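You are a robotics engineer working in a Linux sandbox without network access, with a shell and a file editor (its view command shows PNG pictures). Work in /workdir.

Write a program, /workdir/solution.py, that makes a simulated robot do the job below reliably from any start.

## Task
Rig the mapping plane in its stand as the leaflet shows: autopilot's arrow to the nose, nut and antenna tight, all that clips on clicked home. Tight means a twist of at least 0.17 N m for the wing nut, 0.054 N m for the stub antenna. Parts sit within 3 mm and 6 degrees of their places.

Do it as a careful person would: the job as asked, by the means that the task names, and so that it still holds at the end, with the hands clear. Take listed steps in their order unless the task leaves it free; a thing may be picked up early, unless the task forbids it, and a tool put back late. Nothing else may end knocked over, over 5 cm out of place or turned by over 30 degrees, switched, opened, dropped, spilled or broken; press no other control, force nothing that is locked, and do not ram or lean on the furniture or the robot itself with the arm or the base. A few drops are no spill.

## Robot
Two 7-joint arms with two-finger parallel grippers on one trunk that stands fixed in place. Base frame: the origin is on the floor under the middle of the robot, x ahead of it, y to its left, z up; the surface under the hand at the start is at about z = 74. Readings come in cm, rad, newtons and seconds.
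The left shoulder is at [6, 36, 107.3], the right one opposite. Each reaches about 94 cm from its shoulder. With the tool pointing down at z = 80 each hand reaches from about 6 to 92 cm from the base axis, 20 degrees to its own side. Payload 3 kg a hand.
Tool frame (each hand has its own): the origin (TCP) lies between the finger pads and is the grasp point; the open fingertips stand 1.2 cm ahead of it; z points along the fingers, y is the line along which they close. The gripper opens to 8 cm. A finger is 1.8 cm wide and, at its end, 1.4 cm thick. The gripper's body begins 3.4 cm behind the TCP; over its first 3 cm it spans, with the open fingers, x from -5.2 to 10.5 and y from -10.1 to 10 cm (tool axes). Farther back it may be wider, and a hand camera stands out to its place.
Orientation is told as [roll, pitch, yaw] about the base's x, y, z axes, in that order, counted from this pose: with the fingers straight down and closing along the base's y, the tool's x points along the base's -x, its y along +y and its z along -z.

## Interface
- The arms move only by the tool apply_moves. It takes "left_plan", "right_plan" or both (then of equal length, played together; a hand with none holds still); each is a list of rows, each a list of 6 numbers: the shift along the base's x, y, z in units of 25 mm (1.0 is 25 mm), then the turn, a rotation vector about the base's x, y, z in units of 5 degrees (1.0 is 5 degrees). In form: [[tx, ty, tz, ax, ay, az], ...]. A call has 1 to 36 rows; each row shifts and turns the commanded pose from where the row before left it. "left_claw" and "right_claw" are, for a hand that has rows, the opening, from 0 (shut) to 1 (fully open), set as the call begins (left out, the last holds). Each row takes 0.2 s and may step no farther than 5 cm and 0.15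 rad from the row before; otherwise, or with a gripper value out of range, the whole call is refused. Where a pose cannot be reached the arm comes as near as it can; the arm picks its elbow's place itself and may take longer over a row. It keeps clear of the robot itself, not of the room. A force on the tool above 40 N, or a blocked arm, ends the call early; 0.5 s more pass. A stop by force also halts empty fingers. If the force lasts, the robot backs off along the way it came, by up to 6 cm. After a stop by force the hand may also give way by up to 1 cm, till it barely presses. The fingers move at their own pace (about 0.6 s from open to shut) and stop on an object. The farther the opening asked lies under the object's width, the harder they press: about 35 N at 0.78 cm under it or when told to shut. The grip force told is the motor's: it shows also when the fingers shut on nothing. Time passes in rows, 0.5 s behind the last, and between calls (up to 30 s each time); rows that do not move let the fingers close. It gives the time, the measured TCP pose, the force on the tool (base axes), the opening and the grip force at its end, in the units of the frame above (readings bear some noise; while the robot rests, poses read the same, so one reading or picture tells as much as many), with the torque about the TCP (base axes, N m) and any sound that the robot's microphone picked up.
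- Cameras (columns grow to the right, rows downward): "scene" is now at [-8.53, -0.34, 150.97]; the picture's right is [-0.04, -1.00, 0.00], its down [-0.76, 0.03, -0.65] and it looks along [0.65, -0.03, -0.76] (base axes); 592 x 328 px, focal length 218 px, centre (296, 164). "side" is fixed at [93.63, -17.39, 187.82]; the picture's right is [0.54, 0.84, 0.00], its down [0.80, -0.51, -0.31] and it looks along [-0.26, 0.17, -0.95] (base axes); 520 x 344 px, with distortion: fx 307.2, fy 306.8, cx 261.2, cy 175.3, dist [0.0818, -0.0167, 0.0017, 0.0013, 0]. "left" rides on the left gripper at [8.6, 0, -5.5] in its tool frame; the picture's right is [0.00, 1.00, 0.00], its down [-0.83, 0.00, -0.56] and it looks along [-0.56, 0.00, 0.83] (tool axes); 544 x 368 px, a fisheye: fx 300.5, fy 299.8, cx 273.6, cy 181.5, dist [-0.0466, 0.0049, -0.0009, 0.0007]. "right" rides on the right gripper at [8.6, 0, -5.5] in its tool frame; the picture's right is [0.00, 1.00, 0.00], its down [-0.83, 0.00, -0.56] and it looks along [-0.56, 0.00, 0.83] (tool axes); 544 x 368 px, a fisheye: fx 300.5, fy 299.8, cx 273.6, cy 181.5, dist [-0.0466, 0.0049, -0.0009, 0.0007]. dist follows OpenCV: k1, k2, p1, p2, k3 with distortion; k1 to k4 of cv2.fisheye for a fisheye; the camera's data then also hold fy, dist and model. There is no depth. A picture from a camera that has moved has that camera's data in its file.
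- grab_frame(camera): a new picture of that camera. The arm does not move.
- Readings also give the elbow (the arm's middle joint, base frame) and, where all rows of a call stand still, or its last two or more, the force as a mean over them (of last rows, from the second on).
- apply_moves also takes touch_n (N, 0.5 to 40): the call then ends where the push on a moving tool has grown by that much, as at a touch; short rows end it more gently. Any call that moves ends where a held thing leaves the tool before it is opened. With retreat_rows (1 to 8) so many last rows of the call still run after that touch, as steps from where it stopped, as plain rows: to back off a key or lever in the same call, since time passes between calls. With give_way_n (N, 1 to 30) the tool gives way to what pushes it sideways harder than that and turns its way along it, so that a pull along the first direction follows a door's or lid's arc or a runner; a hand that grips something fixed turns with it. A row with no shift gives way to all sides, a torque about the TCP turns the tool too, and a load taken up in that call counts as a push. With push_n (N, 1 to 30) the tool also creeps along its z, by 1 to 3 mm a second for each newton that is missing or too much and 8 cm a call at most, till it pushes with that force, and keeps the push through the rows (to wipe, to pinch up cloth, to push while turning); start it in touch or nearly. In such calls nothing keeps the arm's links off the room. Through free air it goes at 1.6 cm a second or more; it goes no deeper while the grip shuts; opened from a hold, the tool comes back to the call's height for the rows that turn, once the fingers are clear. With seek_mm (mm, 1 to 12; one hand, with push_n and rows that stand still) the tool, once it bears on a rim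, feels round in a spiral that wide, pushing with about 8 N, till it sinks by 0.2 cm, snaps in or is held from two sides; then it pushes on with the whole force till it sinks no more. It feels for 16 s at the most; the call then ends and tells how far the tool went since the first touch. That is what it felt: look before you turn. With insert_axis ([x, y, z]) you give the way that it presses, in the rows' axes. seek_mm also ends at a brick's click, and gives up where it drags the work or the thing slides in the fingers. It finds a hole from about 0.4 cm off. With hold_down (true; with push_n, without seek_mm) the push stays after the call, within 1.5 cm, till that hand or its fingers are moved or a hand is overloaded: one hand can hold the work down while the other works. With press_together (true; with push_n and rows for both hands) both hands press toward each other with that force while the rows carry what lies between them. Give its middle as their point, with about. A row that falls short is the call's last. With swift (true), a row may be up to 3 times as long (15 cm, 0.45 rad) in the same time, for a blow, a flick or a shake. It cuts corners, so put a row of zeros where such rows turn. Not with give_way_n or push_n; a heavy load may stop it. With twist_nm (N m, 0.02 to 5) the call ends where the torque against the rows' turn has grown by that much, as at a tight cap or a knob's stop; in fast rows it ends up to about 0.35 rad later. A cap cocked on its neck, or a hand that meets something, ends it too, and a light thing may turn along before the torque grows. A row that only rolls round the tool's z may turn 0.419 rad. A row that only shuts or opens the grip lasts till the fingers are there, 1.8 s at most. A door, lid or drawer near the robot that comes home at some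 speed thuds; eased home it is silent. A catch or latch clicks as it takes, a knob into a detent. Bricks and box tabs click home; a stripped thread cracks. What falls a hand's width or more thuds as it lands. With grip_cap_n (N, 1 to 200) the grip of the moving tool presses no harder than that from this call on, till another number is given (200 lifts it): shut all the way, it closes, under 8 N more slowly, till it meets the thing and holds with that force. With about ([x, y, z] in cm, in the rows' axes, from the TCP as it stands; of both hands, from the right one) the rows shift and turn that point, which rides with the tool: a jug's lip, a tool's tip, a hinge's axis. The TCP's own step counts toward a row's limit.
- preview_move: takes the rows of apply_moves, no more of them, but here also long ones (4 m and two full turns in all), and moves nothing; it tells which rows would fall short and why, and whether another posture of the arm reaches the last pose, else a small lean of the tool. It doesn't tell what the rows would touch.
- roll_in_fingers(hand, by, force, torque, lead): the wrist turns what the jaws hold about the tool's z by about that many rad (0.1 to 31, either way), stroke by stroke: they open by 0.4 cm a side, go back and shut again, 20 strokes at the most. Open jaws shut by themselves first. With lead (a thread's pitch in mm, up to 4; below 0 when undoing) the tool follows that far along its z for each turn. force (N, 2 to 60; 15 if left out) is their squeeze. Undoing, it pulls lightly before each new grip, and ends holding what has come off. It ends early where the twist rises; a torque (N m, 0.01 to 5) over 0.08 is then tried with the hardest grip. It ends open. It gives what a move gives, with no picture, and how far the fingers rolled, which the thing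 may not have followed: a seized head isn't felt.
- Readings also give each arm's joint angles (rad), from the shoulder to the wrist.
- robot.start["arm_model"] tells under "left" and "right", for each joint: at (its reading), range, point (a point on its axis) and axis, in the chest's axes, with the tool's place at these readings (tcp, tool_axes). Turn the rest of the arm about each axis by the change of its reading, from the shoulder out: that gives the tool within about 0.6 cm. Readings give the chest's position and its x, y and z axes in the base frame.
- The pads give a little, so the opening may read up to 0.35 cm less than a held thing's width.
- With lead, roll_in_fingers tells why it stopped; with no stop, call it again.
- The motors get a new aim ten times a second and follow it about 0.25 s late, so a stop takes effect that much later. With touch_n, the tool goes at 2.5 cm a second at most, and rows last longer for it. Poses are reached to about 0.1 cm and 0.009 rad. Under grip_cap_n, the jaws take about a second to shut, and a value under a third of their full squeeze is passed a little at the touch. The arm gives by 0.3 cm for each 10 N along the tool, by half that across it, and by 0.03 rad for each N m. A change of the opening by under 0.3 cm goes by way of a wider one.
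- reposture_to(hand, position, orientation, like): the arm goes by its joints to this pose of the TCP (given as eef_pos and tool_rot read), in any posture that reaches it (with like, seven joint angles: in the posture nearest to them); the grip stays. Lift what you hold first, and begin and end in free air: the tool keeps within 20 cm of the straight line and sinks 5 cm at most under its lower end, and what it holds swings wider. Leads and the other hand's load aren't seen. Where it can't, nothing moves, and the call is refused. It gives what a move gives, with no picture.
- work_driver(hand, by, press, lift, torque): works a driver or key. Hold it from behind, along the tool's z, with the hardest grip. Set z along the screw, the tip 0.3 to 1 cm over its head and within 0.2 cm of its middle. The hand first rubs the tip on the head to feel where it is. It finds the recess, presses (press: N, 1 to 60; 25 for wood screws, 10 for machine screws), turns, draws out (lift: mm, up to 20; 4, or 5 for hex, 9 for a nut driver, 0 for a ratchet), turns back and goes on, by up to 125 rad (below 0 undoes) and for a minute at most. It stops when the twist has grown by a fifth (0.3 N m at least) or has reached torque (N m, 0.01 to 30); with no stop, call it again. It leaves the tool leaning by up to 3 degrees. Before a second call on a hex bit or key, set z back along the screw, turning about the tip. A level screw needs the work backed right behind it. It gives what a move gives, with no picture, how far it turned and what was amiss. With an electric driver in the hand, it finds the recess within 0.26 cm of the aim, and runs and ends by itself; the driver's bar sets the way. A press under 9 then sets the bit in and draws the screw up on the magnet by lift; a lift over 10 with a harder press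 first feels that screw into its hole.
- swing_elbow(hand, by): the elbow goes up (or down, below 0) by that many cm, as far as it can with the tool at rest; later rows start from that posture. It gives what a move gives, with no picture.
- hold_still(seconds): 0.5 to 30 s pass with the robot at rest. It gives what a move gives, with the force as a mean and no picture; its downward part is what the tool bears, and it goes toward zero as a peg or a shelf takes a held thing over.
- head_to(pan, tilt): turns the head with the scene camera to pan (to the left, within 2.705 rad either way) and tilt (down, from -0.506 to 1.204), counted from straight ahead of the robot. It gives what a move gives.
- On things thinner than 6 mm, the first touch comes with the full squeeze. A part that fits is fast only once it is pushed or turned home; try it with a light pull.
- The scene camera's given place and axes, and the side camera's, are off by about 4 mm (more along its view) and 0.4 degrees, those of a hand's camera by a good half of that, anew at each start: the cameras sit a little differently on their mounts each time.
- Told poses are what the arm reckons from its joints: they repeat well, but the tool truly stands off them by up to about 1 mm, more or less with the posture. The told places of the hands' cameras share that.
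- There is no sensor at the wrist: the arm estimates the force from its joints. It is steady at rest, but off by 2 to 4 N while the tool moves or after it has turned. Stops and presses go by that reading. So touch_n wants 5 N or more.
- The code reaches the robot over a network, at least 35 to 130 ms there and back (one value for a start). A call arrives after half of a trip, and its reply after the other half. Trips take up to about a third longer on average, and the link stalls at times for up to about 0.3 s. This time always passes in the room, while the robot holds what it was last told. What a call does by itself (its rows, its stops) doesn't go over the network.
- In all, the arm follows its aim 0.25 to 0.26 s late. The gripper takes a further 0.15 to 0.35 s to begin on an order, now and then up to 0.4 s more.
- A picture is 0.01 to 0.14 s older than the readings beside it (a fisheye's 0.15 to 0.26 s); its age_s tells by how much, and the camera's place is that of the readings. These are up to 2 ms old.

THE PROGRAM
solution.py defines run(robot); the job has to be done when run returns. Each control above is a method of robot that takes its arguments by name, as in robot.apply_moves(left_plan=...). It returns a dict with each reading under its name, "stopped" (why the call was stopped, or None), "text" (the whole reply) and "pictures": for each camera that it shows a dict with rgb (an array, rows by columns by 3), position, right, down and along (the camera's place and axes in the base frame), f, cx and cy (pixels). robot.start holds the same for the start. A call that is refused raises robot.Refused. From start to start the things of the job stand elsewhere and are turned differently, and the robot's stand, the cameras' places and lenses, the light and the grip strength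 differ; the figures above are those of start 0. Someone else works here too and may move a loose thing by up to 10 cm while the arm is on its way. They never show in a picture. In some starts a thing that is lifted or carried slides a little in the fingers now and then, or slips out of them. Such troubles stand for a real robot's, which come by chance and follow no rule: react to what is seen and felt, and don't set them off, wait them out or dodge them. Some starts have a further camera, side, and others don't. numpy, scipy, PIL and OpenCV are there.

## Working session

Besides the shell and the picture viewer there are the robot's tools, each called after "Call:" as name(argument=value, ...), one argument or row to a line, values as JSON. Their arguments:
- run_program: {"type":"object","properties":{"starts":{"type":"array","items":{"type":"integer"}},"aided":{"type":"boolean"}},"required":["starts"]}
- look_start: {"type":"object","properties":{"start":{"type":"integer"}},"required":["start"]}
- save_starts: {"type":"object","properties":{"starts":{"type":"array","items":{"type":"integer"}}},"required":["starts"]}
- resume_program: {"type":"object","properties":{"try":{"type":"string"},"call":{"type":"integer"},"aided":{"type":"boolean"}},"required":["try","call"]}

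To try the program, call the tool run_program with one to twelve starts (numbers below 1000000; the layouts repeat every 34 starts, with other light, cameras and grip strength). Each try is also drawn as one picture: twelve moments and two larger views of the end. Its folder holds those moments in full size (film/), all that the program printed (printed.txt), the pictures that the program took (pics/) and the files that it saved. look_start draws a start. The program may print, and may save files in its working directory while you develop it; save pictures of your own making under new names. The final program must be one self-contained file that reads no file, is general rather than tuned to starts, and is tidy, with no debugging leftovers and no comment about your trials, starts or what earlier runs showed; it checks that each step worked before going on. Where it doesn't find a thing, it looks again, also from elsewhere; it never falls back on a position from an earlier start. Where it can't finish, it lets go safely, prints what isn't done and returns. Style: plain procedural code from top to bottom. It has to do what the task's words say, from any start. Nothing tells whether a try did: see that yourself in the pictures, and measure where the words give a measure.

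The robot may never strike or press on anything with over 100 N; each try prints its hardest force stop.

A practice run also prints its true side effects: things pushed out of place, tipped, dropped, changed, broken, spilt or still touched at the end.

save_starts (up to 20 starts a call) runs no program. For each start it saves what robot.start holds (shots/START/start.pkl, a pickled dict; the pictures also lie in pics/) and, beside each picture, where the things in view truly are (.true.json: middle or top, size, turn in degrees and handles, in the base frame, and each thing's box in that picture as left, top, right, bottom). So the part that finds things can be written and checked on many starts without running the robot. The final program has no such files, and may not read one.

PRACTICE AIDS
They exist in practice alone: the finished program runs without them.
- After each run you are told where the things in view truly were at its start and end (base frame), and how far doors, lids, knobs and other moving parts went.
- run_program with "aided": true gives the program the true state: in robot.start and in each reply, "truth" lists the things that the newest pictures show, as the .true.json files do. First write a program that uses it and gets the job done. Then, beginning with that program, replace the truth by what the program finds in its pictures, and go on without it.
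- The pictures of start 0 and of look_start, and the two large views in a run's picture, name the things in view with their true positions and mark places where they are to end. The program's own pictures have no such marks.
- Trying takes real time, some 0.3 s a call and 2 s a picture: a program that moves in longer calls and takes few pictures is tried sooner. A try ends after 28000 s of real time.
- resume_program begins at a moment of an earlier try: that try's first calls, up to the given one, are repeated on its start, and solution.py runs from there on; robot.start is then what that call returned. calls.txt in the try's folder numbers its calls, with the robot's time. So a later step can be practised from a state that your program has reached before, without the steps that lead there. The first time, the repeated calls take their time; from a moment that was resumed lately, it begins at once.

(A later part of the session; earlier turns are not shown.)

```bash
cd /workdir && cat src/00_head.py src/10_geom.py src/20_models.py
```

```text
"""Rig the mapping plane in its stand, in the order of the leaflet.

Every thing on the table has a model made of convex solids. The hand cameras
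find the things by colour and fit the models to the edges in the pictures. A
planner picks a hand and a grip that clear everything else, each part is
measured in the fingers and against its seat before it goes in, and each seat
is checked afterwards. Lengths are in cm, angles in rad, poses are 4 x 4
matrices.
"""
import itertools
from types import SimpleNamespace as Record

import cv2
import numpy as np
from scipy.spatial import ConvexHull
from scipy.spatial.transform import Rotation

cv2.setNumThreads(1)


# ---------------------------------------------------------------- poses

DEG = np.pi / 180
UP = np.array([0.0, 0.0, 1.0])
SAME = np.eye(4)


def shift(x=0.0, y=0.0, z=0.0):
    pose = np.eye(4)
    pose[:3, 3] = x, y, z
    return pose


def turn(x=0.0, y=0.0, z=0.0):
    pose = np.eye(4)
    pose[:3, :3] = cv2.Rodrigues(np.array([x, y, z], float))[0]
    return pose


def inverse(pose):
    return np.linalg.inv(pose)


def carry(pose, points):
    return np.asarray(points) @ pose[:3, :3].T + pose[:3, 3]


def raised(pose, height):
    return shift(z=height) @ pose


def heading(pose):
    return np.arctan2(pose[1, 0], pose[0, 0])


def lean(pose):
    return np.arccos(np.clip(pose[2, 2], -1, 1))


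def turn_between(first, second):
    return Rotation.from_matrix(second[:3, :3] @ first[:3, :3].T).as_rotvec()


def nudged(pose, step, pivot):
    """The pose shifted by step[:3] and turned by step[3:] about the pivot."""
    return shift(*(pivot + step[:3])) @ turn(*step[3:]) @ shift(*-pivot) @ pose


def length(vectors):
    return np.linalg.norm(vectors, axis=-1)


def wrapped(angle):
    return (angle + np.pi) % (2 * np.pi) - np.pi


# ---------------------------------------------------------------- solids

TEAL, WHITE, GREY, BLACK, WOOD, ORANGE, RED, GREEN, BLUE, PURPLE = range(10)


def box(xs, ys, zs):
    return np.array(list(itertools.product(xs, ys, zs)), float)


def span(half, middle=0.0):
    return middle - half, middle + half


def ring(x, y, z, radius, corners=16):
    angle = np.arange(corners) * 2 * np.pi / corners
    return np.stack([x + radius * np.cos(angle), y + radius * np.sin(angle), np.full(corners, z)], 1)


def post(x, y, profile, corners=16):
    """An upright round solid from (radius, z) pairs."""
    return np.vstack([ring(x, y, z, radius, corners) for radius, z in profile])


def rod(z, profile):
    """A round solid along x from (radius, x) pairs."""
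    return post(0.0, z, profile)[:, [2, 0, 1]]


def mirrored(points):
    """The points and their mirror images across the x-z plane."""
    points = np.array(points, float)
    return np.vstack([points, points * [1, -1, 1]])


def oblong(xs, ys, z):
    return np.array([(xs[0], ys[0], z), (xs[1], ys[0], z), (xs[1], ys[1], z), (xs[0], ys[1], z)], float)


def rounded(half_x, half_y, radius, zs):
    """A block with rounded upright edges."""
    return np.vstack([ring(x, y, z, radius)[[k % 16 for k in range(4 * side, 4 * side + 5)]] for z in zs
                      for side, (x, y, _) in enumerate(-oblong(span(half_x - radius), span(half_y - radius), 0))])


def cover(corners, spacing):
    """Points spread over a triangle, no farther apart than the spacing."""
    a, b, c = np.roll(corners, -np.argmin(length(np.roll(corners, -1, 0) - corners)), 0)
    levels = np.linspace(0, 1, int(max(length(a - c), length(b - c)) / spacing) + 2)
    counts = (levels * length(a - b) / spacing).astype(int) + 2
    across = (np.arange(counts.sum()) - np.repeat(np.cumsum(counts) - counts, counts)) / np.repeat(counts - 1, counts)
    return c + np.repeat(levels, counts)[:, None] * (a - c + across[:, None] * (b - a))


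def thinned(points, spacing):
    """Indices of one point from each cube of the given size."""
    cells = np.round(points / spacing).astype(np.int64) + 4096
    return np.unique(cells @ [1, 8192, 8192 ** 2], return_index=True)[1]


def make_model(solids, marks=(), spacing=0.2):
    """Faces, edge points and surface points of a thing.

    solids are (colour, corner points) of convex pieces; marks are (colour
    around it, anticlockwise outline) of holes in faces that look up.
    """
    corners = np.vstack([points for _, points in list(solids) + list(marks)])
    planes, edges, skin, first = [], [], [], 0
    for colour, points in solids:
        hull = ConvexHull(points)
        normals = hull.equations[:, :3]
        planes.append(np.unique(hull.equations.round(4), axis=0))
        for face, triangle in enumerate(hull.simplices):
            dots = cover(points[triangle], 0.19)
            skin.append(np.hstack([dots, np.tile([*normals[face], colour], (len(dots), 1))]).astype(np.float32))
            for corner, other in enumerate(hull.neighbors[face]):
                if other > face and normals[face] @ normals[other] < 0.9999:
                    edges.append([*(first + np.delete(triangle, corner)), colour, *normals[face], *normals[other]])
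        first += len(points)
    for colour, points in marks:
        for k, point in enumerate(points):
            inward = np.cross(UP, point - points[k - 1])
            edges.append([first + (k - 1) % len(points), first + k, colour, *UP, *inward / length(inward)])
        first += len(points)
    edges, skin = np.array(edges), np.vstack(skin)
    skin = skin[thinned(skin[:, :3], 0.15)]
    ends = edges[:, :2].astype(int)
    sides = corners[ends[:, 1]] - corners[ends[:, 0]]
    counts = np.ceil(length(sides) / spacing).astype(int)
    edge = np.repeat(np.arange(len(edges)), counts)
    part = (np.arange(len(edge)) - (np.cumsum(counts) - counts)[edge] + 0.5) / counts[edge]
    middle = (corners.min(0) + corners.max(0)) / 2
    return Record(
        corners=corners, middle=middle, radius=length(corners - middle).max(),
        planes=np.vstack(planes).astype(np.float32), first_planes=np.cumsum([0] + [len(p) for p in planes[:-1]]),
        edge_points=corners[ends[edge, 0]] + part[:, None] * sides[edge], edge_ways=sides[edge],
        edge_faces=edges[edge, 3:].reshape(-1, 2, 3), edge_colours=edges[edge, 2].astype(int),
        edge_lengths=(length(sides) / counts)[edge],
        edge_ends=ends[edge], edge_part=part,  # DEV
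        skin=skin[:, :3], skin_normals=skin[:, 3:6], skin_colours=skin[:, 6].astype(int))


def hidden_by(model, pose, points, eye, margin):
    """Which points the model, grown by the margin, hides from the eye."""
    back = inverse(pose)
    points, eye = carry(back, points), carry(back, eye)
    rays = eye - points
    along = np.clip(((model.middle - points) * rays).sum(1) / (rays * rays).sum(1), 0, 1)
    near = length(points + along[:, None] * rays - model.middle) < model.radius + max(margin, 0)
    hidden = np.zeros(len(points), bool)
    if near.any():
        offsets = model.planes[:, 3:] - np.float32(margin)
        at_point = model.planes[:, :3] @ points[near].astype(np.float32).T + offsets
        drop = at_point - (model.planes[:, :3] @ eye.astype(np.float32)[:, None] + offsets)
        drop[np.abs(drop) < 1e-6] = 1e-6
        crossing = at_point / drop
        enter = np.maximum.reduceat(np.where(drop > 0, crossing, 0), model.first_planes)
        leave = np.minimum.reduceat(np.where(drop < 0, crossing, 1), model.first_planes)
        hidden[near] = (np.maximum(enter, 0) < np.minimum(leave, 1)).any(0)
    return hidden


# ---------------------------------------------------------------- the kit
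# Each part is drawn as it sits on the plane: x to the tail, z up, its foot at z = 0.

def fuselage_shape():
    bay, deck, half = 6.12e0, 8.42e0, 2.99e0
    front, step, back, belly = -18.98e0, -4.98e0, 5.05e0, 3.05e0
    tail = 7.85e0
    solids = [(WHITE, box((front, step), span(half), (belly, bay))),
              (WHITE, mirrored([(step, half, belly), (step, half, deck), (back, half, belly), (back, half, deck),
                                (10.09e0, 0.42e0, deck), (10.31e0, 1.02e0, 6.68e0)])),
              (ORANGE, mirrored([(front, 2.59e0, 8.53e0), (front, 3.03e0, 8.1), (front, 2.87e0, belly),
                                 (-20.74e0, 1.92e0, 7.60e0), (-20.52e0, 2.34e0, 3.6), (-21.56e0, 1.32e0, 6.52e0),
                                 (-21.82e0, 1.42e0, 4.3), (-22.30e0, 0.5, 5.4)])),
              (BLACK, rod(6.94e0, [(0.58e0, 10.3), (0.56e0, 13.6)])),
              (GREY, box((13.53e0, 18.47e0), span(1.17e0), (6.24e0, tail)))]
    socket, base, stud, pin, pin_top = 7.80e0, 0.81e0, 0.24e0, 0.29e0, 10.49e0
    solids += [(GREY, post(socket, 0, [(base, deck), (base, 8.65e0)])),
               (WOOD, post(socket, 0, [(0.31e0, 8.6), (0.21e0, 9.53e0)])),
               (GREY, post(0, 0, [(stud, deck), (stud, 11.54e0)]))]
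    pins = [(x, y, deck, pin_top, pin) for x in span(2.50e0) for y in span(1.80e0)]
    pins += [(x, 0, tail, 9.84e0, 0.23e0) for x in span(1.25e0, 16.05e0)]
    pins += [(x, y, bay, 6.70e0, 0.18e0) for x in span(5.00e0, -11.99e0) for y in span(2.15e0)]
    solids += [(GREY, post(x, y, [(radius, foot), (radius, top - 0.15), (radius - 0.08, top)]))
               for x, y, foot, top, radius in pins]
    bays = [(-15.61e0, 2.63e0, 1.71e0), (-10.90e0, 1.62e0, 1.92e0), (-7.35e0, 1.47e0, 1.58e0)]
    return solids, [(WHITE, oblong(span(long, x), span(wide), bay)) for x, long, wide in bays], 0.3


def stand_shape():
    board, bar = 0.50e0, span(1.58e0, -0.19e0)
    solids = [box((-22.84e0, 19.40e0), span(3.98e0), (0, board)), box(bar, span(27.46e0), (0, board)),
              box((-22.75e0, -22.07e0), span(1.17e0), (board, 5.71e0)), box((15.03e0, 19.30e0), span(1.18e0), (board, 6.11e0))]
    solids += [box(bar, span(0.58e0, side * y), (board, 8.48e0)) for y in (10.99e0, 25.97e0) for side in (1, -1)]
    solids += [box(span(0.88e0, x), (side * 3.05, side * 3.78e0), (board, 4.08e0)) for x in (-15.48e0, 2.00e0)
               for side in (1, -1)]
    return [(WOOD, solid) for solid in solids], [], 0.7


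def leaflet_shape():
    return [(WHITE, mirrored([(0, 21.0e0, 0), (14.85e0, 21.0e0, 25.7e0), (14.85, 21.0, 0)]))], [], 1.0


def rest_shape():
    solids = [box(span(0.68e0, x), span(3.39e0), (0, 1.50e0)) for x in span(9.51e0)]
    return [(WOOD, solid) for solid in solids + [box(span(9.0), span(0.79e0), (0, 0.41e0))]], [], 0.5


def wing_shape(side, band):
    root, tip, top, line = 3.6e0, 28.0e0, 2.2e0, -0.6e0
    inner = np.array([(-4.3e0, 0.3e0), (-4.0, 0.72e0), (-3.2, 1.02e0), (-1.8, 1.2e0), (0, 1.1e0), (2.0, 0.7e0),
                      (4.3e0, 0.1e0), (-4.1e0, 0)])
    outer = np.array([(-3.4e0, 0.3e0), (-3.2, 0.62e0), (-2.5, 0.85e0), (-1.4, 1.0e0), (0, 0.9e0), (1.6, 0.6e0),
                      (3.4e0, 0.1e0), (-3.2e0, 0)])
    stations = [root, 19.5e0, 23.5e0, tip]
    ribs = [np.insert(inner + (outer - inner) * (y - root) / (tip - root), 1, side * y, axis=1) for y in stations]
    solids = [(colour, np.vstack(ribs[k:k + 2])) for k, colour in enumerate((WHITE, band, WHITE))]
    block = 1.0e0
    solids.append((GREY, box(span(4.2e0), (side * 0.5e0, side * root), (0, block))))
    marks = [(GREY, ring(x, side * 1.8, block, 0.29e0)) for x in span(2.5e0)]
    for y, long, wide, wall in ((9.2e0, 2.1e0, 1.1e0, 0.2e0), (16.4e0, 1.5e0, 0.95e0, 0.2e0),
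                                (26.4e0, 2.55e0, 0.95e0, 0.2e0)):
        solids.append((GREY, box(span(long, line), span(wide, side * y), (0.4, top))))
        marks.append((GREY, oblong(span(long - wall, line), span(wide - wall, side * y), top)))
    return solids, marks, 0.35


def battery_shape():
    return [(BLUE, box(span(2.56e0), span(1.57e0), (0, 3.31e0)))], [], 0.2


def camera_shape():
    return [(BLACK, box(span(1.47e0), span(1.76e0), (0, 3.31e0)))], [], 0.2


def autopilot_shape():
    top, point, base, half = 3.24e0, -1.14e0, 0.31e0, 0.93e0
    arrow = [(x, y, z) for x, y in ((point, 0), (base, half), (base, -half)) for z in (top - 0.05, top + 0.04)]
    return [(PURPLE, box(span(1.37e0), span(1.46e0), (0, top))), (WHITE, np.array(arrow))], [], 0.15


def hatch_shape():
    top, peg = 2.33e0, 0.28e0
    return [(ORANGE, box(span(6.89e0), span(2.76e0), (0, top))),
            (GREY, post(0.01e0, 0, [(peg, top), (peg, 3.07e0)]))], [], 0.3


def gps_shape():
    radius = 1.56e0
    return [(BLACK, post(0, 0, [(radius, 0), (radius, 1.27e0), (1.2, 1.30e0), (0.5, 1.40e0)], 32))], [], 0.2


def clamp_shape():
    top = 0.77e0
    holes = [(0, 0)] + [(x, y) for x in span(2.50e0) for y in span(1.79e0)]
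    return ([(BLACK, rounded(3.81e0, 2.70e0, 0.81e0, (0, top)))],
            [(BLACK, ring(x, y, top, 0.39e0, 12)) for x, y in holes], 0.25)


def nut_shape():
    radius, top = 1.25e0, 1.43e0
    return ([(RED, post(0, 0, [(0.84e0, 0), (radius, 0.42e0), (radius, top)], 24))],
            [(RED, ring(0, 0, top, 0.26e0, 12))], 0.2)


def servo_shape():
    top = 2.32e0
    return [(BLUE, box(span(1.12e0), span(0.56e0), (0, top))),
            (WHITE, box(span(1.01e0, -0.02e0), span(0.20e0), (2.68e0, 2.69e0)))], [], 0.12


def pod_shape():
    axis, body = 2.15e0, 1.17e0
    solids = [(WHITE, rod(axis, [(1.0e0, -4.2e0), (body, -3.6), (body, 1.0e0), (0.45e0, 3.2e0)])),
              (GREY, box(span(1.8e0), span(0.8e0), (0, 1.3e0))),
              (BLACK, rod(axis, [(0.88e0, -4.2), (0.88e0, -4.95e0)])),
              (BLUE, rod(axis, [(0.88e0, -4.95), (0.88e0, -5.3e0)])),
              (ORANGE, rod(axis, [(0.7e0, -5.3), (0.58e0, -6.0), (0.08, -6.8e0)]))]
    blade = np.array([(0, 0.6, 0.2e0), (0, 0.6, -0.2e0), (0.25e0, 2.3, 0.45e0), (-0.25e0, 2.3, -0.45e0),
                      (0.1e0, 4.0, 0.35e0), (-0.1e0, 4.0, -0.35e0), (0, 4.95e0, 0.05), (0, 4.95e0, -0.05)])
    solids += [(BLACK, blade * [1, side, side] + [-5.65e0, 0, axis]) for side in (1, -1)]
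    return solids, [], 0.2


def blade_shape(foot, edge, half):
    """A grey foot with an orange blade on it."""
    return [(GREY, foot), (ORANGE, mirrored([(x, half, z) for x, z in edge]))], [], 0.18


def winglet_shape():
    foot, top = 0.90e0, 5.38e0
    return blade_shape(box(span(1.96e0), span(0.58e0), (0, foot)),
                       [(-1.94e0, foot), (1.96e0, foot), (2.71e0, top), (0.81e0, top)], 0.23e0)


def fin_shape():
    foot, top = 1.38e0, 8.14e0
    return blade_shape(rounded(2.38e0, 0.90e0, 0.42e0, (0, foot)),
                       [(-2.22e0, foot), (2.24e0, foot), (2.82e0, top), (0.61e0, top)], 0.28e0)


def tailplane_shape():
    top = 0.22e0
    edge = [(-2.63e0, 1.44e0), (-0.24e0, 9.09e0), (2.53e0, 9.07e0)]
    return ([(WHITE, mirrored([(x, y, z) for x, y in edge for z in (0, top)]))],
            [(WHITE, ring(x, 0, top, 0.34e0, 12)) for x in span(1.30e0)], 0.3)


def antenna_shape():
    collar, shoulder = 0.85e0, 1.11e0
    return [(WOOD, post(0, 0, [(collar, 0), (collar, shoulder)])),
            (BLACK, post(0, 0, [(0.59e0, shoulder), (0.58e0, 3.5), (0.40e0, 5.78e0), (0.34e0, 6.0)]))], [], 0.18


# The gripper, in the tool's frame; a finger's inner face lies at y = 0.

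def finger_shape():
    wide, pad, heel, tip = 0.88e0, 0.9e0, -0.5e0, 1.2e0
    return [(BLACK, box(span(wide), (0.0e0, pad), (heel, tip))),
            (WHITE, box(span(0.88e0), (pad, 1.38e0), (heel, 1.17e0))),
            (WHITE, np.vstack([box(span(0.9e0), (0.95e0, 1.42e0), [heel]), box(span(1.05e0), (1.75e0, 2.4e0), [-2.2])])),
            (WHITE, box(span(1.05e0), (1.05e0, 2.6e0), (-3.6, -2.0e0)))], [], 0.12


def palm_shape():
    lens = carry(shift(9.15, 0, -6.25) @ turn(y=-0.597), box(span(1.05), span(1.05), span(0.95)))
    return [(WHITE, np.vstack([box(span(2.0), span(10.1), [-3.4]), box(span(3.1), span(10.4), (-7.0, -10.5))])),
            (BLACK, box((-5.2, -2.5), span(1.7), (-7.7, -3.9))), (BLACK, lens),
            (BLACK, mirrored([(2.5, 0.5, -8.0), (2.5, 0.5, -9.0), (8.6, 0.5, -6.1), (8.6, 0.5, -7.0)])),
            (WHITE, box(span(5.5), span(9.5), (-14.0, -10.5))),
            (WHITE, post(0, 0, [(5.5, -14.0), (5.5, -30.0)]))], [], 2.0


SHAPES = {"fuselage": fuselage_shape(), "stand": stand_shape(), "leaflet": leaflet_shape(), "rest": rest_shape(),
          "green wing": wing_shape(1, GREEN), "red wing": wing_shape(-1, RED), "battery": battery_shape(),
          "camera": camera_shape(), "autopilot": autopilot_shape(), "hatch": hatch_shape(), "gps": gps_shape(),
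          "clamp": clamp_shape(), "nut": nut_shape(), "servo": servo_shape(), "pod": pod_shape(),
          "winglet": winglet_shape(), "fin": fin_shape(), "tailplane": tailplane_shape(),
          "antenna": antenna_shape(), "finger": finger_shape(), "palm": palm_shape()}
```

```bash
cd /workdir && cat src/30_edges.py dev.py dims.py d2.py tr.py ex/lib1.py
```

```text
MODELS = {kind: make_model(*shape) for kind, shape in SHAPES.items()}


# ---------------------------------------------------------------- pictures

MOUNT = np.array([[0, -0.8266, -0.5628, 8.565], [1, 0, 0, 0], [0, -0.5628, 0.8266, -5.40], [0, 0, 0, 1]])


def project(view, points):
    """Pixels of points in a fisheye view; view.pose has the axes right, down and along."""
    local = (points - view.pose[:3, 3].astype(points.dtype)) @ view.pose[:3, :3].astype(points.dtype)
    x, y = local[..., 0], local[..., 1]
    radius = np.sqrt(x * x + y * y) + 1e-9
    angle = np.arctan2(radius, local[..., 2])
    square = np.minimum(angle * angle, 1.7)
    fx, fy, cx, cy, k1, k2, k3, k4 = view.lens
    scale = angle * (1 + square * (k1 + square * (k2 + square * (k3 + square * k4)))) / radius
    return np.stack([fx * scale * x + cx, fy * scale * y + cy], -1)


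def in_picture(view, pixels, border):
    rows, columns = view.image.shape[:2]
    u, v = pixels[..., 0] - columns / 2, pixels[..., 1] - rows / 2
    return ((np.abs(u) < columns / 2 - border) & (np.abs(v) < rows / 2 - border)
            & (u * u + v * v < (1.01 * view.lens[0] - border) ** 2))


def sample(image, pixels):
    flat = pixels.reshape(len(pixels), -1, 2).astype(np.float32)
    values = cv2.remap(image, flat, None, cv2.INTER_LINEAR, borderMode=cv2.BORDER_REPLICATE)
    return values.reshape(pixels.shape[:-1] + image.shape[2:])


def finger_poses(opening):
    return [shift(y=opening / 2), turn(z=np.pi) @ shift(y=opening / 2)]


def in_sight(view, points, others, border=4):
    """Which points are in the picture, with neither the gripper nor one of the others before them."""
    seen = in_picture(view, project(view, points), border)
    gripper = [("finger", view.tool @ pose) for pose in view.fingers] + [("palm", view.tool)]
    for kind, pose in gripper + list(others):
        if kind == "palm":
            seen &= carry(inverse(pose), points)[:, 2] > -3.0
        else:
            seen[seen] = ~hidden_by(MODELS[kind], pose, points[seen], view.pose[:3, 3], 0.07)
    return seen


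# ---------------------------------------------------------------- fitting models to edges

def edge_cues(view, kind, pose, others, reach):
    """For each visible edge point of the model, the nearest steps of colour across it.

    Gives the points, how many pixels each moves across its edge per cm, and the
    offsets (px) and strengths of up to three steps within reach.
    """
    model = MODELS[kind]
    eye = carry(inverse(pose), view.pose[:3, 3])
    facing = np.einsum("nfi,ni->nf", model.edge_faces, eye - model.edge_points) > 0
    outline = facing[:, 0] != facing[:, 1]
    sharp = (model.edge_faces[:, 0] * model.edge_faces[:, 1]).sum(1) < 0.6
    index = np.flatnonzero(outline | (sharp & facing.all(1)))
    index = index[in_sight(view, carry(pose, model.edge_points[index]), others)]
    index = index[~hidden_by(model, SAME, model.edge_points[index], eye, -0.012)]
    if len(index) < 6:
        return None
    points = carry(pose, model.edge_points[index])
    pixels = project(view, points)
    motion = (project(view, points[:, None] + 0.01 * np.eye(3)) - pixels[:, None]) / 0.01
    ways = model.edge_ways[index] @ pose[:3, :3].T
    along = np.einsum("ni,nij->nj", ways / length(ways)[:, None], motion)
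    extent = length(along) * model.edge_lengths[index]
    along /= length(along)[:, None] + 1e-9
    across = along[:, ::-1] * [1, -1]
    pull = np.einsum("nij,nj->ni", motion, across)
    outward = np.where((pull * (model.edge_faces[index].sum(1) @ pose[:3, :3].T)).sum(1) < 0, -1, 1)[:, None]
    across, pull = across * outward, pull * outward

    steps = np.arange(-reach - 3.0, reach + 3.5)
    line = pixels[:, None] + steps[:, None] * across[:, None]
    image = view.image.astype(np.float32)
    profile = sum(sample(image, line + k * along[:, None]) for k in (-1.3, 0, 1.3)) / 3
    slope = length(profile[:, 2:] - profile[:, :-2])
    before, here, after = slope[:, 1:-3], slope[:, 2:-2], slope[:, 3:-1]
    inside, outside = profile[:, 1:-5], profile[:, 5:-1]
    contrast = (here / (7 + 0.10 * np.minimum(length(inside), length(outside)))) ** 2
    strength = np.where((here >= before) & (here > after), contrast / (1 + contrast), 0)
    best = np.argsort(-strength, axis=1)[:, :4]
    rows = np.arange(len(index))[:, None]
    before, here, after = before[rows, best], here[rows, best], after[rows, best]
    offsets = steps[3:-3][best] + np.clip(0.5 * (after - before) / (2 * here - before - after + 1e-6), -0.5, 0.5)
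    colours = model.edge_colours[index][:, None]
    own = likeness(view, inside[rows, best], colours)
    beyond = likeness(view, outside[rows, best], colours)
    return Record(points=points, pull=pull, offsets=offsets, strength=strength[rows, best], own=own, beyond=beyond,
                  index=index, pixels=pixels, across=across,  # DEV
                  outline=outline[index], weight=np.minimum(extent / 4, 1))


def solve_cues(cues, slopes, spread, bias, blur):
    """The step that best lays the edges on their steps of colour.

    slopes tells how each edge point moves with the unknowns; these are expected
    within the spread of -bias. The match narrows from blur pixels to under one.
    """
    offsets = np.vstack([cue.offsets for cue in cues])
    strength = np.vstack([cue.strength * (0.15 + 0.85 * cue.own) for cue in cues])
    weight = np.concatenate([cue.weight * min(0.5, 60 / cue.weight.sum()) for cue in cues])
    prior = 1 / np.asarray(spread, float) ** 2
    step = np.zeros(len(prior))
    for width in np.repeat(np.geomspace(max(blur, 0.8), 0.8, 5), 3):
        misses = offsets - (slopes @ step)[:, None]
        match = strength * np.exp(-0.5 * (misses / width) ** 2)
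        match *= (weight / (match.sum(1) + 0.2) / width ** 2)[:, None]
        information = (slopes.T * match.sum(1)) @ slopes + np.diag(prior)
        step = np.linalg.solve(information, slopes.T @ (match * offsets).sum(1) - prior * bias)
    return step, information


def fit_pose(views, kind, pose, spread, others=(), reaches=(8, 4, 3), loose=0.03, expected=None):
    """The pose that lays the model's edges on the pictures.

    spread is how far it may lie from the expected pose (along and about x, y, z);
    loose is how far each view may stand off its told place.
    """
    middle = MODELS[kind].middle
    expected = pose if expected is None else expected
    for reach in reaches:
        cues = [cue for cue in (edge_cues(view, kind, pose, others, reach) for view in views) if cue]
        if not cues:
            break
        pivot = carry(pose, middle)
        slopes = np.vstack([np.hstack([cue.pull, np.cross(cue.points - pivot, cue.pull)]
                                      + [cue.pull * (cue is other) for other in cues]) for cue in cues])
        bias = np.r_[pivot - carry(expected, middle), turn_between(expected, pose), np.zeros(3 * len(cues))]
        step, _ = solve_cues(cues, slopes, np.r_[spread, np.full(3 * len(cues), loose)], bias, reach / 2.5)
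        pose = nudged(pose, step[:6], pivot)
    return pose
import os
os.environ['OPENBLAS_NUM_THREADS']='1'
import glob,pickle,re,sys,time,numpy as np,cv2
from meas import stack,frame,gam
np.set_printoptions(precision=3,suppress=True,linewidth=170)
def source(upto='99'):
    return ''.join(open(f).read() for f in sorted(glob.glob('/workdir/src/*.py')) if os.path.basename(f)[:2]<=upto)
def likeness(view,rgb,colours): return np.ones(rgb.shape[:-1])
open('/tmp/_all.py','w').write(source()); exec(compile(source(),'/tmp/_all.py','exec'))
def tool_of(st,h):
    T=np.eye(4); T[:3,:3]=Rotation.from_euler('xyz',st[h+'_tool_rot']).as_matrix()@np.diag([-1.,1,-1]); T[:3,3]=st[h+'_eef_pos']; return T
def mkview(c,mount=None):
    h=c['hand']; T=tool_of(c['state'],h)
    v=Record(image=c['rgb'],tool=T,pose=T@(MOUNT if mount is None else mount[h]),lens=[float(x) for x in (c['f'],c['fy'],c['cx'],c['cy'],*c['dist'])],fingers=finger_poses(c['state'][h+'_gripper_width']),hand=h,state=c['state'],tag=c.get('tag'),chart=None)
    if 'white_of' in globals(): v.white=white_of(v)
    return v
def loadviews(path,mount=None): return [mkview(c,mount) for c in pickle.load(open(glob.glob(f'/workdir/runs/{path}*/shots.pkl')[0],'rb'))]
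def overlay(view,items,size=400,others=(),box=None,g=0.7,pad=12):
    cs=[c for c in (edge_cues(view,k,p,others,3) for k,p in items) if c]
    if not cs and box is None: return np.zeros((10,10,3),np.uint8)
    if box is None:
        px=np.vstack([c.pixels for c in cs]); x0,y0=np.maximum(px.min(0)-pad,0).astype(int); x1,y1=np.minimum(px.max(0)+pad,[544,368]).astype(int)
    else: x0,y0,x1,y1=box
    sc=size/max(x1-x0,(y1-y0)); im=cv2.resize(gam(view.image[y0:y1,x0:x1],g),None,fx=sc,fy=sc,interpolation=cv2.INTER_CUBIC)
    for c in cs:
        ok=(c.strength*(abs(c.offsets)<1)).max(1)>.3
        for p,o in zip(c.pixels,ok):
            x,y=np.round((p-[x0,y0]+.5)*sc-.5).astype(int)
            if 0<=y<im.shape[0]-1 and 0<=x<im.shape[1]-1: im[y:y+1+(sc>1.3),x:x+1+(sc>1.3)]=(0,255,0) if o else (255,0,255)
    return im
from dev import *
import dev
SRC='/workdir/src/20_models.py'
LIT=re.compile(r'-?\d+\.\d+e0')
def fitdims(fn,obs,mounts=None,sig=0.15,iters=(6,4,3,3),write=True,msig=0,loose=0.03):
    """obs: list of Record(kind,pose,spread,views,others)"""
    text=open(SRC).read(); a=text.index('def '+fn+'('); b=text.index('\n\n\n',a); body=text[a:b]
    x0=np.array([float(m) for m in LIT.findall(body)]); x=x0.copy(); n=len(x)
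    def fill(x,f='(%r)'):
        it=iter(x); return LIT.sub(lambda m:f%float(next(it)),body)
    def shape(x,kind):
        g=dict(vars(dev)); exec(fill(x),g)
        return g[fn](*{'green wing':(1,GREEN),'red wing':(-1,RED)}.get(kind,()))
    cor=lambda s:np.vstack([p for _,p in list(s[0])+list(s[1])])
    kinds={o.kind for o in obs}; p0=[o.pose.copy() for o in obs]; macc=np.zeros(12)
    for reach in iters:
        D={}
        for k in kinds:
            s=shape(x,k); MODELS[k]=make_model(*s); D[k]=np.stack([(cor(shape(x+1e-3*e,k))-cor(s))/1e-3 for e in np.eye(n)],-1) if n else np.zeros((len(cor(s)),3,0))
        L=[(i,v,c) for i,o in enumerate(obs) for v in o.views for c in [edge_cues(v,o.kind,o.pose,o.others,reach)] if c]
        N=n+12+6*len(obs)+3*len(L); J=[]
        for j,(i,v,c) in enumerate(L):
            o=obs[i]; m=MODELS[o.kind]; A=np.zeros((len(c.index),N)); e=m.edge_ends[c.index]; t=m.edge_part[c.index][:,None,None]
            A[:,:n]=np.einsum('ni,nip->np',c.pull@o.pose[:3,:3],(1-t)*D[o.kind][e[:,0]]+t*D[o.kind][e[:,1]])
            h=n+6*(v.hand=='right'); R=v.tool[:3,:3]
            A[:,h:h+3]=-c.pull@R; A[:,h+3:h+6]=-np.cross(c.points-v.pose[:3,3],c.pull)@R
            k=n+12+6*i; A[:,k:k+3]=c.pull; A[:,k+3:k+6]=np.cross(c.points-o.pose[:3,3],c.pull)
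            k=n+12+6*len(obs)+3*j; A[:,k:k+3]=c.pull; J.append(A)
        spread=np.r_[np.full(n,sig),np.tile([.3,.3,.3,.005,.005,.005],2)*(msig+1e-5),np.concatenate([o.spread for o in obs]),np.full(3*len(L),loose)]
        bias=np.r_[x-x0,macc,np.concatenate([np.r_[o.pose[:3,3]-p[:3,3],turn_between(p,o.pose)] for o,p in zip(obs,p0)]),np.zeros(3*len(L))]
        st,I=solve_cues([c for _,_,c in L],np.vstack(J),spread,bias,reach/2.5)
        x+=st[:n]; macc+=st[n:n+12]
        for i,o in enumerate(obs): o.pose=nudged(o.pose,st[n+12+6*i:][:6],o.pose[:3,3].copy())
        if msig:
            for k,h in enumerate(('left','right')): mounts[h]=nudged(mounts[h],st[n+6*k:][:6],mounts[h][:3,3].copy())
            for o in obs:
                for v in o.views: v.pose=v.tool@mounts[v.hand]
    for k in kinds: MODELS[k]=make_model(*shape(x,k))
    print(fn,'views',len(L),'view offsets rms',st[n+12+6*len(obs):].reshape(-1,3).std(0))
    print('  ',' '.join(f'{a:g}>{b:.2f}' for a,b in zip(x0,x)))
    for o in obs[:4]: print('   pose',o.pose[:3,3],Rotation.from_matrix(o.pose[:3,:3]).as_euler('xyz',degrees=True))
    if write: open(SRC,'w').write(text[:a]+fill(x,'%.2fe0')+text[b:])
FLAT=[.5,.5,.03,.002,.002,.1]
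from dims import *
M,F=pickle.load(open('m0.pkl','rb'))
V=loadviews('004',M); V5=loadviews('005',M)
W=[('fuselage',F),('stand',F),('battery',frame(50.7,21.3,74,-26)),('camera',frame(47.4,30.6,74,51)),('autopilot',frame(38.3,31.4,74,269)),('hatch',frame(72.7,22.3,74,-5)),('gps',frame(42,36.6,74,0)),
('green wing',frame(71.9,51,76.2,-1,2.5,0)@frame(0,0,0,90)@shift(0,-14.25,-1.1)),('red wing',frame(55.5,-41.6,75.9,-162,4,0)@frame(0,0,0,90)@shift(0,14.25,-1.1)),
('clamp',frame(81.4,44.6,74,-55)),('nut',frame(77,30.2,74,0)),('servo',frame(63.1,43.6,74,201)),('servo',frame(70.4,32.7,74,-57)),
('pod',frame(40,-2.9,74,125)@shift(1.8)),('pod',frame(45.7,-18.6,74,-50)@shift(1.8)),('winglet',frame(66.1,-4.9,74,-6)),('winglet',frame(73.1,-2.6,74,22)),
('fin',frame(52.3,-2.6,74,-7)),('tailplane',frame(87.2,-25.7,74,128)),('antenna',frame(52.4,1.3,74,0)),('rest',frame(59.1,-34.1,74,-18)),('leaflet',frame(82.3,7.45,74,-0.8))]
if os.path.exists('w0.pkl'): W=pickle.load(open('w0.pkl','rb'))
obs=[]
for i,(k,p) in enumerate(W):
    c=carry(p,MODELS[k].middle); d=[length(v.pose[:3,3]-c)+(0 if in_picture(v,project(v,c),15) else 100) for v in V]
    vs=[V[j] for j in np.argsort(d)[:10] if d[j]<max(min(d)*1.7,24)]
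    obs.append(Record(kind=k,pose=p,spread=[.3,.3,.3,.05,.05,.1] if k.endswith('wing') else FLAT,views=vs,others=[w for j,w in enumerate(W) if j!=i]))
ims=[]
for fn in sys.argv[1:]:
    oo=[o for o in obs if o.kind.split()[-1]==fn]
    for o in oo: o.pose=fit_pose(o.views,o.kind,o.pose,o.spread,o.others,(12,8,5))
    if fn=='pod':
        for i in (49,50):
            T=tool_of(V5[i].state,'right'); oo.append(Record(kind='pod',pose=T@turn(y=np.pi)@shift(1.8,0,-2.4),spread=[.1,.1,.1,.02,.02,.02],views=[V5[i]],others=[('finger',T@f) for f in finger_poses(2.26)]))
    fitdims(fn+'_shape',oo,sig=0.15,iters=(6,4,3,3,3))
    for o in oo:
        for v in o.views[:3 if len(oo)==1 else 2]: ims.append(overlay(v,[(o.kind,o.pose)],790 if fn=='wing' else 390 if fn in('pod','hatch','tailplane') else 260,o.others))
pickle.dump([(o.kind,o.pose) for o in obs],open('w0.pkl','wb'))
stack(ims)
import json,glob,pickle
def truth(s):
    d={}
    for f in glob.glob(f'/workdir/shots/{s}/pics/*.true.json'):
        for t in json.load(open(f))['things']:
            d[(t['name'],tuple(t['centre']))]=t
    return sorted(d.values(),key=lambda t:t['name'])
if __name__=='__main__':
    names={}
    for s in range(34):
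        T=truth(s)
        st=pickle.load(open(f'shots/{s}/start.pkl','rb'))
        print(s,len(T),list(st['pictures']),st['left_eef_pos'],st['right_eef_pos'],st['pictures']['left']['f'],st['pictures']['left']['rgb'].shape,st['pictures']['left'].get('model'),st['pictures']['scene']['rgb'].shape,st['pictures']['scene']['f'],st['chest position'])
        for t in T: names.setdefault(t['name'],[]).append((s,t))
    for n,l in names.items():
        print(n,set(tuple(t['size']) for s,t in l),set(k for s,t in l for k in t))
        print('   ',' '.join(f"{s}:({t['centre'][0]:.0f},{t['centre'][1]:.0f},{t['centre'][2]:.1f}|{t['yaw']:.0f},{t['tilt']})" for s,t in l if s<12))
import numpy as np, time, pickle, json
from scipy.spatial.transform import Rotation as Rot
DOWN=np.diag([-1.,1.,-1.])
S={}; LOG=[]
SH={'left':np.array([6,36.]),'right':np.array([6,-36.])}; SG={'left':1,'right':-1}
def rotof(r,h): return Rot.from_euler('xyz',r[h+'_tool_rot']).as_matrix()@DOWN
def pose(h): return np.array(S['r'][h+'_eef_pos'],float),rotof(S['r'],h)
def ori(yaw=0,pitch=0,roll=0): return Rot.from_euler('xyz',[roll,pitch,yaw],degrees=True).as_matrix()@DOWN
def eul(h,p,R):
    e=Rot.from_matrix(R@DOWN).as_euler('xyz'); az=np.arctan2(*(p[:2]-SH[h])[::-1]); mid=az-SG[h]*np.pi/4
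    e[2]=mid+(e[2]-mid+np.pi)%(2*np.pi)-np.pi; return e
def rows(h,p0,R0,p1,R1,step=4.5,ang=0.14):
    p1=np.array(p1,float); e0=eul(h,p0,R0); e1=eul(h,p1,R1)
    n=int(max(1,np.ceil(np.linalg.norm(p1-p0)/step),np.ceil(np.linalg.norm(e1-e0)/ang)))
    Rs=Rot.from_euler('xyz',np.linspace(e0,e1,n+1)); w=(Rs[1:]*Rs[:-1].inv()).as_rotvec()
    return [list(map(float,np.r_[(p1-p0)/n/2.5,np.degrees(x)/5])) for x in w]
def note(r):
    S['r']=r; LOG.append({k:v for k,v in r.items() if k not in('pictures',)}); return r
def go(robot,h,p,R=None,step=4.5,claw=None,still=0,**kw):
    p0,R0=pose(h)
    if R is None: R=R0
    rs=rows(h,p0,R0,p,R,step)+[[0]*6]*still; t=time.time()
    while rs:
        a={h+'_plan':rs[:36]}; rs=rs[36:]
        if claw is not None: a[h+'_claw']=claw
        note(robot.apply_moves(**a,**kw))
        if S['r']['stopped']: print('STOP',S['r']['stopped']); break
    p2,R2=pose(h)
    print(h,'go',np.round(p,2),'err',np.round(p2-p,2),np.round(Rot.from_matrix(R2@R.T).as_rotvec(),3),'F',S['r'][h+'_force'],'w',S['r'][h+'_gripper_width'],'t',S['r']['clock'],'q',np.round(S['r'][h+'_joint angles'],2),'rt %.1f'%(time.time()-t),flush=True)
    return S['r']
CAM=np.array([8.6,0,-5.4]); ALONG=np.array([-0.5617,0,0.8273])
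SHOTS=[]
def snap(robot,h,tag=''):
    r=robot.grab_frame(camera=h); c=r['pictures'][h]
    c=dict(c,hand=h,tag=tag,state={k:v for k,v in S['r'].items() if k not in('pictures','text')},truth=r.get('truth'))
    SHOTS.append(c); return c
def dump():
    pickle.dump(SHOTS,open('shots.pkl','wb')); pickle.dump(LOG,open('log.pkl','wb'))
def view(robot,h,target,R,dist,tag='',zmin=0):
    c=np.array(target,float)-R@ALONG*dist; p=c-R@CAM
    if p[2]<zmin: p=p+R@ALONG*((zmin-p[2])/(R@ALONG)[2])
    go(robot,h,p,R,still=2)
    return snap(robot,h,tag)
```

```bash
cd /workdir && cat meas.py sh.py crop.py d1.py ex/e4.py ex/e3.py; ls v; cat runs/006_start1/calls.txt | head; cat start0/pics/000_left.json
```

```text
from crop import *
from scipy.spatial.transform import Rotation as Rot
HE=pickle.load(open('he0.pkl','rb'))
def fix(c):
    R=np.array([c['right'],c['down'],c['along']]).T; U,_,V=np.linalg.svd(R); R=U@V
    e=HE[int(c['hand']=='right')]; c=dict(c); c['position']=c['position']+R@e[:3]; R=R@Rot.from_rotvec(e[3:]).as_matrix()
    c['right'],c['down'],c['along']=R.T; return c
def frame(x,y,z,yaw,pitch=0,roll=0):
    T=np.eye(4); T[:3,:3]=Rot.from_euler('xyz',[roll,pitch,yaw],degrees=True).as_matrix(); T[:3,3]=x,y,z; return T
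def plane(c,T,ax,rng,val,sc,g=0.7,grid=1):
    """ax e.g. 'xy': picture right = x, up = y; val = third coordinate"""
    a,b=['xyz'.index(k) for k in ax]; u=np.arange(rng[0],rng[1],1/sc); v=np.arange(rng[3],rng[2],-1/sc)
    P=np.full((len(v),len(u),3),float(val)); P[...,a]=u[None]; P[...,b]=v[:,None]
    uv=project(c,P@T[:3,:3].T+T[:3,3]).astype(np.float32)
    im=gam(cv2.remap(c['rgb'],uv[...,0],uv[...,1],cv2.INTER_CUBIC),g); o=im.copy()
    for k in np.arange(np.ceil(rng[0]),rng[1],grid):
        x=int(round((k-rng[0])*sc)); cv2.line(o,(x,0),(x,9999),(255,255,0),1)
    for k in np.arange(np.ceil(rng[2]),rng[3],grid):
        y=int(round((rng[3]-k)*sc)); cv2.line(o,(0,y),(9999,y),(255,255,0),1)
    im=cv2.addWeighted(im,.75,o,.25,0)
    for k in np.arange(np.ceil(rng[0]),rng[1],grid): cv2.putText(im,'%g'%k,(int((k-rng[0])*sc)+2,11),0,.4,(255,255,0),1)
    for k in np.arange(np.ceil(rng[2]),rng[3],grid): cv2.putText(im,'%g'%k,(1,int((rng[3]-k)*sc)-2),0,.4,(255,255,0),1)
    return im
def stack(ims,out='v/a.png',W=1600):
    rows=[];cur=[];w=0
    for i in ims:
        if w+i.shape[1]>W and cur: rows.append(cur);cur=[];w=0
        cur.append(i);w+=i.shape[1]+3
    rows.append(cur); o=np.zeros((sum(max(i.shape[0] for i in r)+3 for r in rows),max(sum(i.shape[1]+3 for i in r) for r in rows),3),np.uint8);y=0
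    for r in rows:
        x=0
        for i in r: o[y:y+i.shape[0],x:x+i.shape[1]]=i;x+=i.shape[1]+3
        y+=max(i.shape[0] for i in r)+3
    cv2.imwrite(out,o[:,:,::-1])
def tool(c,h):
    T=np.eye(4); T[:3,:3]=Rot.from_euler('xyz',c['state'][h+'_tool_rot']).as_matrix()@np.diag([-1.,1,-1]); T[:3,3]=c['state'][h+'_eef_pos']; return T
import pickle,sys,cv2,numpy as np
def shots(run):
    import glob
    return pickle.load(open(glob.glob(f'/workdir/runs/{int(run):03d}_*/shots.pkl')[0],'rb'))
def sheet(ims,cols,out):
    H=max(i.shape[0] for i in ims); W=max(i.shape[1] for i in ims); rows=-(-len(ims)//cols)
    o=np.zeros((H*rows,W*cols,3),np.uint8)
    for k,i in enumerate(ims): o[k//cols*H:k//cols*H+i.shape[0],k%cols*W:k%cols*W+i.shape[1]]=i
    cv2.imwrite(out,o[:,:,::-1])
if __name__=='__main__':
    S=shots(sys.argv[1]); sc=float(sys.argv[2]); cols=int(sys.argv[3]); ims=[]
    for a in sys.argv[4:]:
        p=a.split(':'); 
        ids=range(int(p[0].split('-')[0]),int(p[0].split('-')[-1])+1)
        for i in ids:
            im=S[i]['rgb']
            if len(p)>1: x0,y0,x1,y1=map(int,p[1].split(',')); im=im[y0:y1,x0:x1]
            if len(p)>2: im=(255*(im/255.)**float(p[2])).astype(np.uint8)
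            im=cv2.resize(im,None,fx=sc,fy=sc,interpolation=cv2.INTER_CUBIC if sc>=1 else cv2.INTER_AREA)
            cv2.putText(im,f"{i} {S[i].get('tag','')}",(4,14),0,0.5,(255,255,0),1); ims.append(im)
    sheet(ims,cols,'v/a.png')
from sh import *
from cam import *
def vcam(c,P,half,n=400):
    """virtual pinhole view centred on P, up = world z"""
    d=np.array(P,float)-c['position']; D=np.linalg.norm(d); a=d/D
    r=np.cross(a,[0,0,1.]); 
    if np.linalg.norm(r)<0.05: r=-c['right']+a*(a@c['right'])
    r/=np.linalg.norm(r); dn=np.cross(a,r)
    v=dict(position=c['position'],right=r,down=dn,along=a,f=n/2*D/half,cx=n/2,cy=n/2)
    U,V=np.meshgrid(np.arange(n),np.arange(n))
    uv=project(c,c['position']+rays(v,np.stack([U,V],-1))).astype(np.float32)
    v['rgb']=cv2.remap(c['rgb'],uv[...,0],uv[...,1],cv2.INTER_CUBIC)
    return v
def gam(im,g=0.65): return (255*(im/255.)**g).astype(np.uint8)
from dims import *
M,F=pickle.load(open('m0.pkl','rb'))
V=loadviews('004',M)
vs=[V[i] for i in list(range(25))+[37,38,52,53,54,55,56,57]]
o=Record(kind='fuselage',pose=F,spread=[.5,.5,.0001,.0001,.0001,.1],views=vs,others=[('stand',F)])
fitdims('fuselage_shape',[o],M,sig=0.2,iters=(6,4,3,3),msig=1); F=o.pose
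for h in M: print(h,(inverse(MOUNT)@M[h])[:3,3],turn_between(MOUNT,M[h]))
s=Record(kind='stand',pose=o.pose,spread=[1e-4]*6,views=vs+[V[31],V[32],V[50]],others=[('fuselage',o.pose)])
fitdims('stand_shape',[s],M,sig=0.4,iters=(10,6,4,3,3))
pickle.dump((M,o.pose),open('m0.pkl','wb'))
def both(robot,L,R,claw):
    a={}
    for h,(p,Q) in (('left',L),('right',R)): a[h+'_plan']=rows(h,*pose(h),p,Q); a[h+'_claw']=claw
    n=max(len(a['left_plan']),len(a['right_plan']))
    for h,(p,Q) in (('left',L),('right',R)):
        a[h+'_plan']=rows(h,*pose(h),p,Q,step=np.linalg.norm(p-pose(h)[0])/(n-.01))
        a[h+'_plan']+=[[0]*6]*(n+2-len(a[h+'_plan']))
    r=note(robot.apply_moves(**a))
    if r['stopped']: print(r['stopped'])
def run(robot):
    S['r']=robot.start; t=time.time()
    Q=ori(0,20)
    for x,y,claw in ((38,0,1),(36,22,0),(60,22,1),(62,0,0.5),(60,-22,1),(36,-22,0.25)):
        both(robot,(np.array([x,y+27,108])-Q@CAM,Q),(np.array([x,y-27,108])-Q@CAM,Q),claw)
        snap(robot,'left');snap(robot,'right')
    dump(); print(t,time.time())
def grip(robot,h,w,**kw):
    r=note(robot.apply_moves(**{h+'_plan':[[0]*6]*2,h+'_claw':w/8},**kw)); print('grip',w,r[h+'_gripper_width'],r[h+'_grip_force'],r[h+'_force'],r['clock'])
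def show(robot,h,tag,yaws=(0,90),dz=1,far=0):
    o='right' if h=='left' else 'left'; s=SG[h]; P=np.array([52,s*(10+far),104.])
    for y in yaws:
        go(robot,h,P+[0,s*(5 if y==0 else 0),0],ori(-s*y),still=2); snap(robot,o,tag)
    go(robot,h,P+[0,s*1,0],ori(-s*90,-55),still=2); snap(robot,o,tag)
    go(robot,h,P+[0,s*10,0],ori(-s*45))
def viewer(robot,o):
    s=-SG[o]; R=ori(s*90,-56); c=np.array([52,-s*9,102.5]); go(robot,o,c-R@CAM,R)
def fetch(robot,h,tag,p,yaw,w,**kw):
    p=np.array(p,float)
    go(robot,h,[p[0],p[1],92],ori(yaw),claw=w/8); go(robot,h,p+[0,0,3],still=2); snap(robot,h,tag+' pre')
    go(robot,h,p,ori(yaw),step=1,touch_n=10); grip(robot,h,0)
    go(robot,h,[p[0],p[1],94],ori(yaw),step=2,still=3); snap(robot,h,tag+' held')
    show(robot,h,tag,**kw)
    go(robot,h,[p[0],p[1],94],ori(yaw),still=2); snap(robot,h,tag+' held2'); go(robot,h,p+[0,0,1.5],ori(yaw),step=3); go(robot,h,p,ori(yaw),step=1,touch_n=8); grip(robot,h,w)
    go(robot,h,[p[0],p[1],92],ori(yaw))
def run(robot):
    S['r']=robot.start
    h='left'
    go(robot,h,[50,30,100],ori(-30))
    for i in range(5):
        r=note(robot.hold_still(seconds=0.5)); print('still',r['left_eef_pos'],r['left_tool_rot'],r['left_force'],r['clock'],r['left_joint angles'])
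        c=snap(robot,h,'still'); print('   ',c['position'],c['along'],c['right'])
    del SHOTS[:]
    go(robot,h,[40,20,77],ori(0),claw=0); 
    r=go(robot,h,[40,20,74],ori(0),step=0.15,touch_n=6); print(r['text'])
    snap(robot,h,'touch')
    go(robot,h,[45,25,100],ori(0))
    viewer(robot,'right')
    show(robot,h,'shut'); grip(robot,h,8); show(robot,h,'open')
    for y in (0,-90,-180):
        go(robot,h,[52,30,94],ori(y),still=2); snap(robot,'right','hand')
    fetch(robot,h,'gps',[42,36.6,75.4],35,4.5,yaws=(90,))
    fetch(robot,h,'nut',[77,30.2,75.4],0,4,yaws=())
    fetch(robot,h,'servo',[70.4,32.7,76.2],-57,3,yaws=(0,90))
    fetch(robot,h,'cam',[47.4,30.6,76.8],-39,5,yaws=())
    fetch(robot,h,'hatch',[72.7,22.3,75.8],-5,7.5)
    go(robot,'right',[50,-30,104],ori(45)); viewer(robot,'left'); h='right'
    fetch(robot,h,'fin',[52.9,-2.67,80.8],-7,2.5)
    fetch(robot,h,'winglet',[67.5,-5,78.8],176,2.5)
    fetch(robot,h,'pod',[45.7,-18.6,76.4],-50,4.5)
    fetch(robot,h,'wing',[59.94,-39.61,77.9],-72,4.5,yaws=(0,),far=10)
    dump()
a.png
b.png
lay0.png
lay1.png
lay2.png
leaf0.png
leaf1.png
leaf2.png
1 2.2 s apply_moves
2 2.2 s grab_frame
3 2.3 s grab_frame
4 4.3 s apply_moves
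5 4.4 s grab_frame
6 4.5 s grab_frame
7 6.6 s apply_moves
8 6.7 s grab_frame
9 6.8 s grab_frame
10 8.8 s apply_moves
{"position": [45.93, 27.87, 114.53], "right": [0.0003, 1.0, 0.0001], "down": [0.8273, -0.0002, 0.5617], "along": [0.5617, -0.0, -0.8273], "f": 300.5, "cx": 273.6, "cy": 181.5, "fy": 299.8, "dist": [-0.0466, 0.0049, -0.0009, 0.0007], "model": "fisheye", "age_s": 0.184}
```

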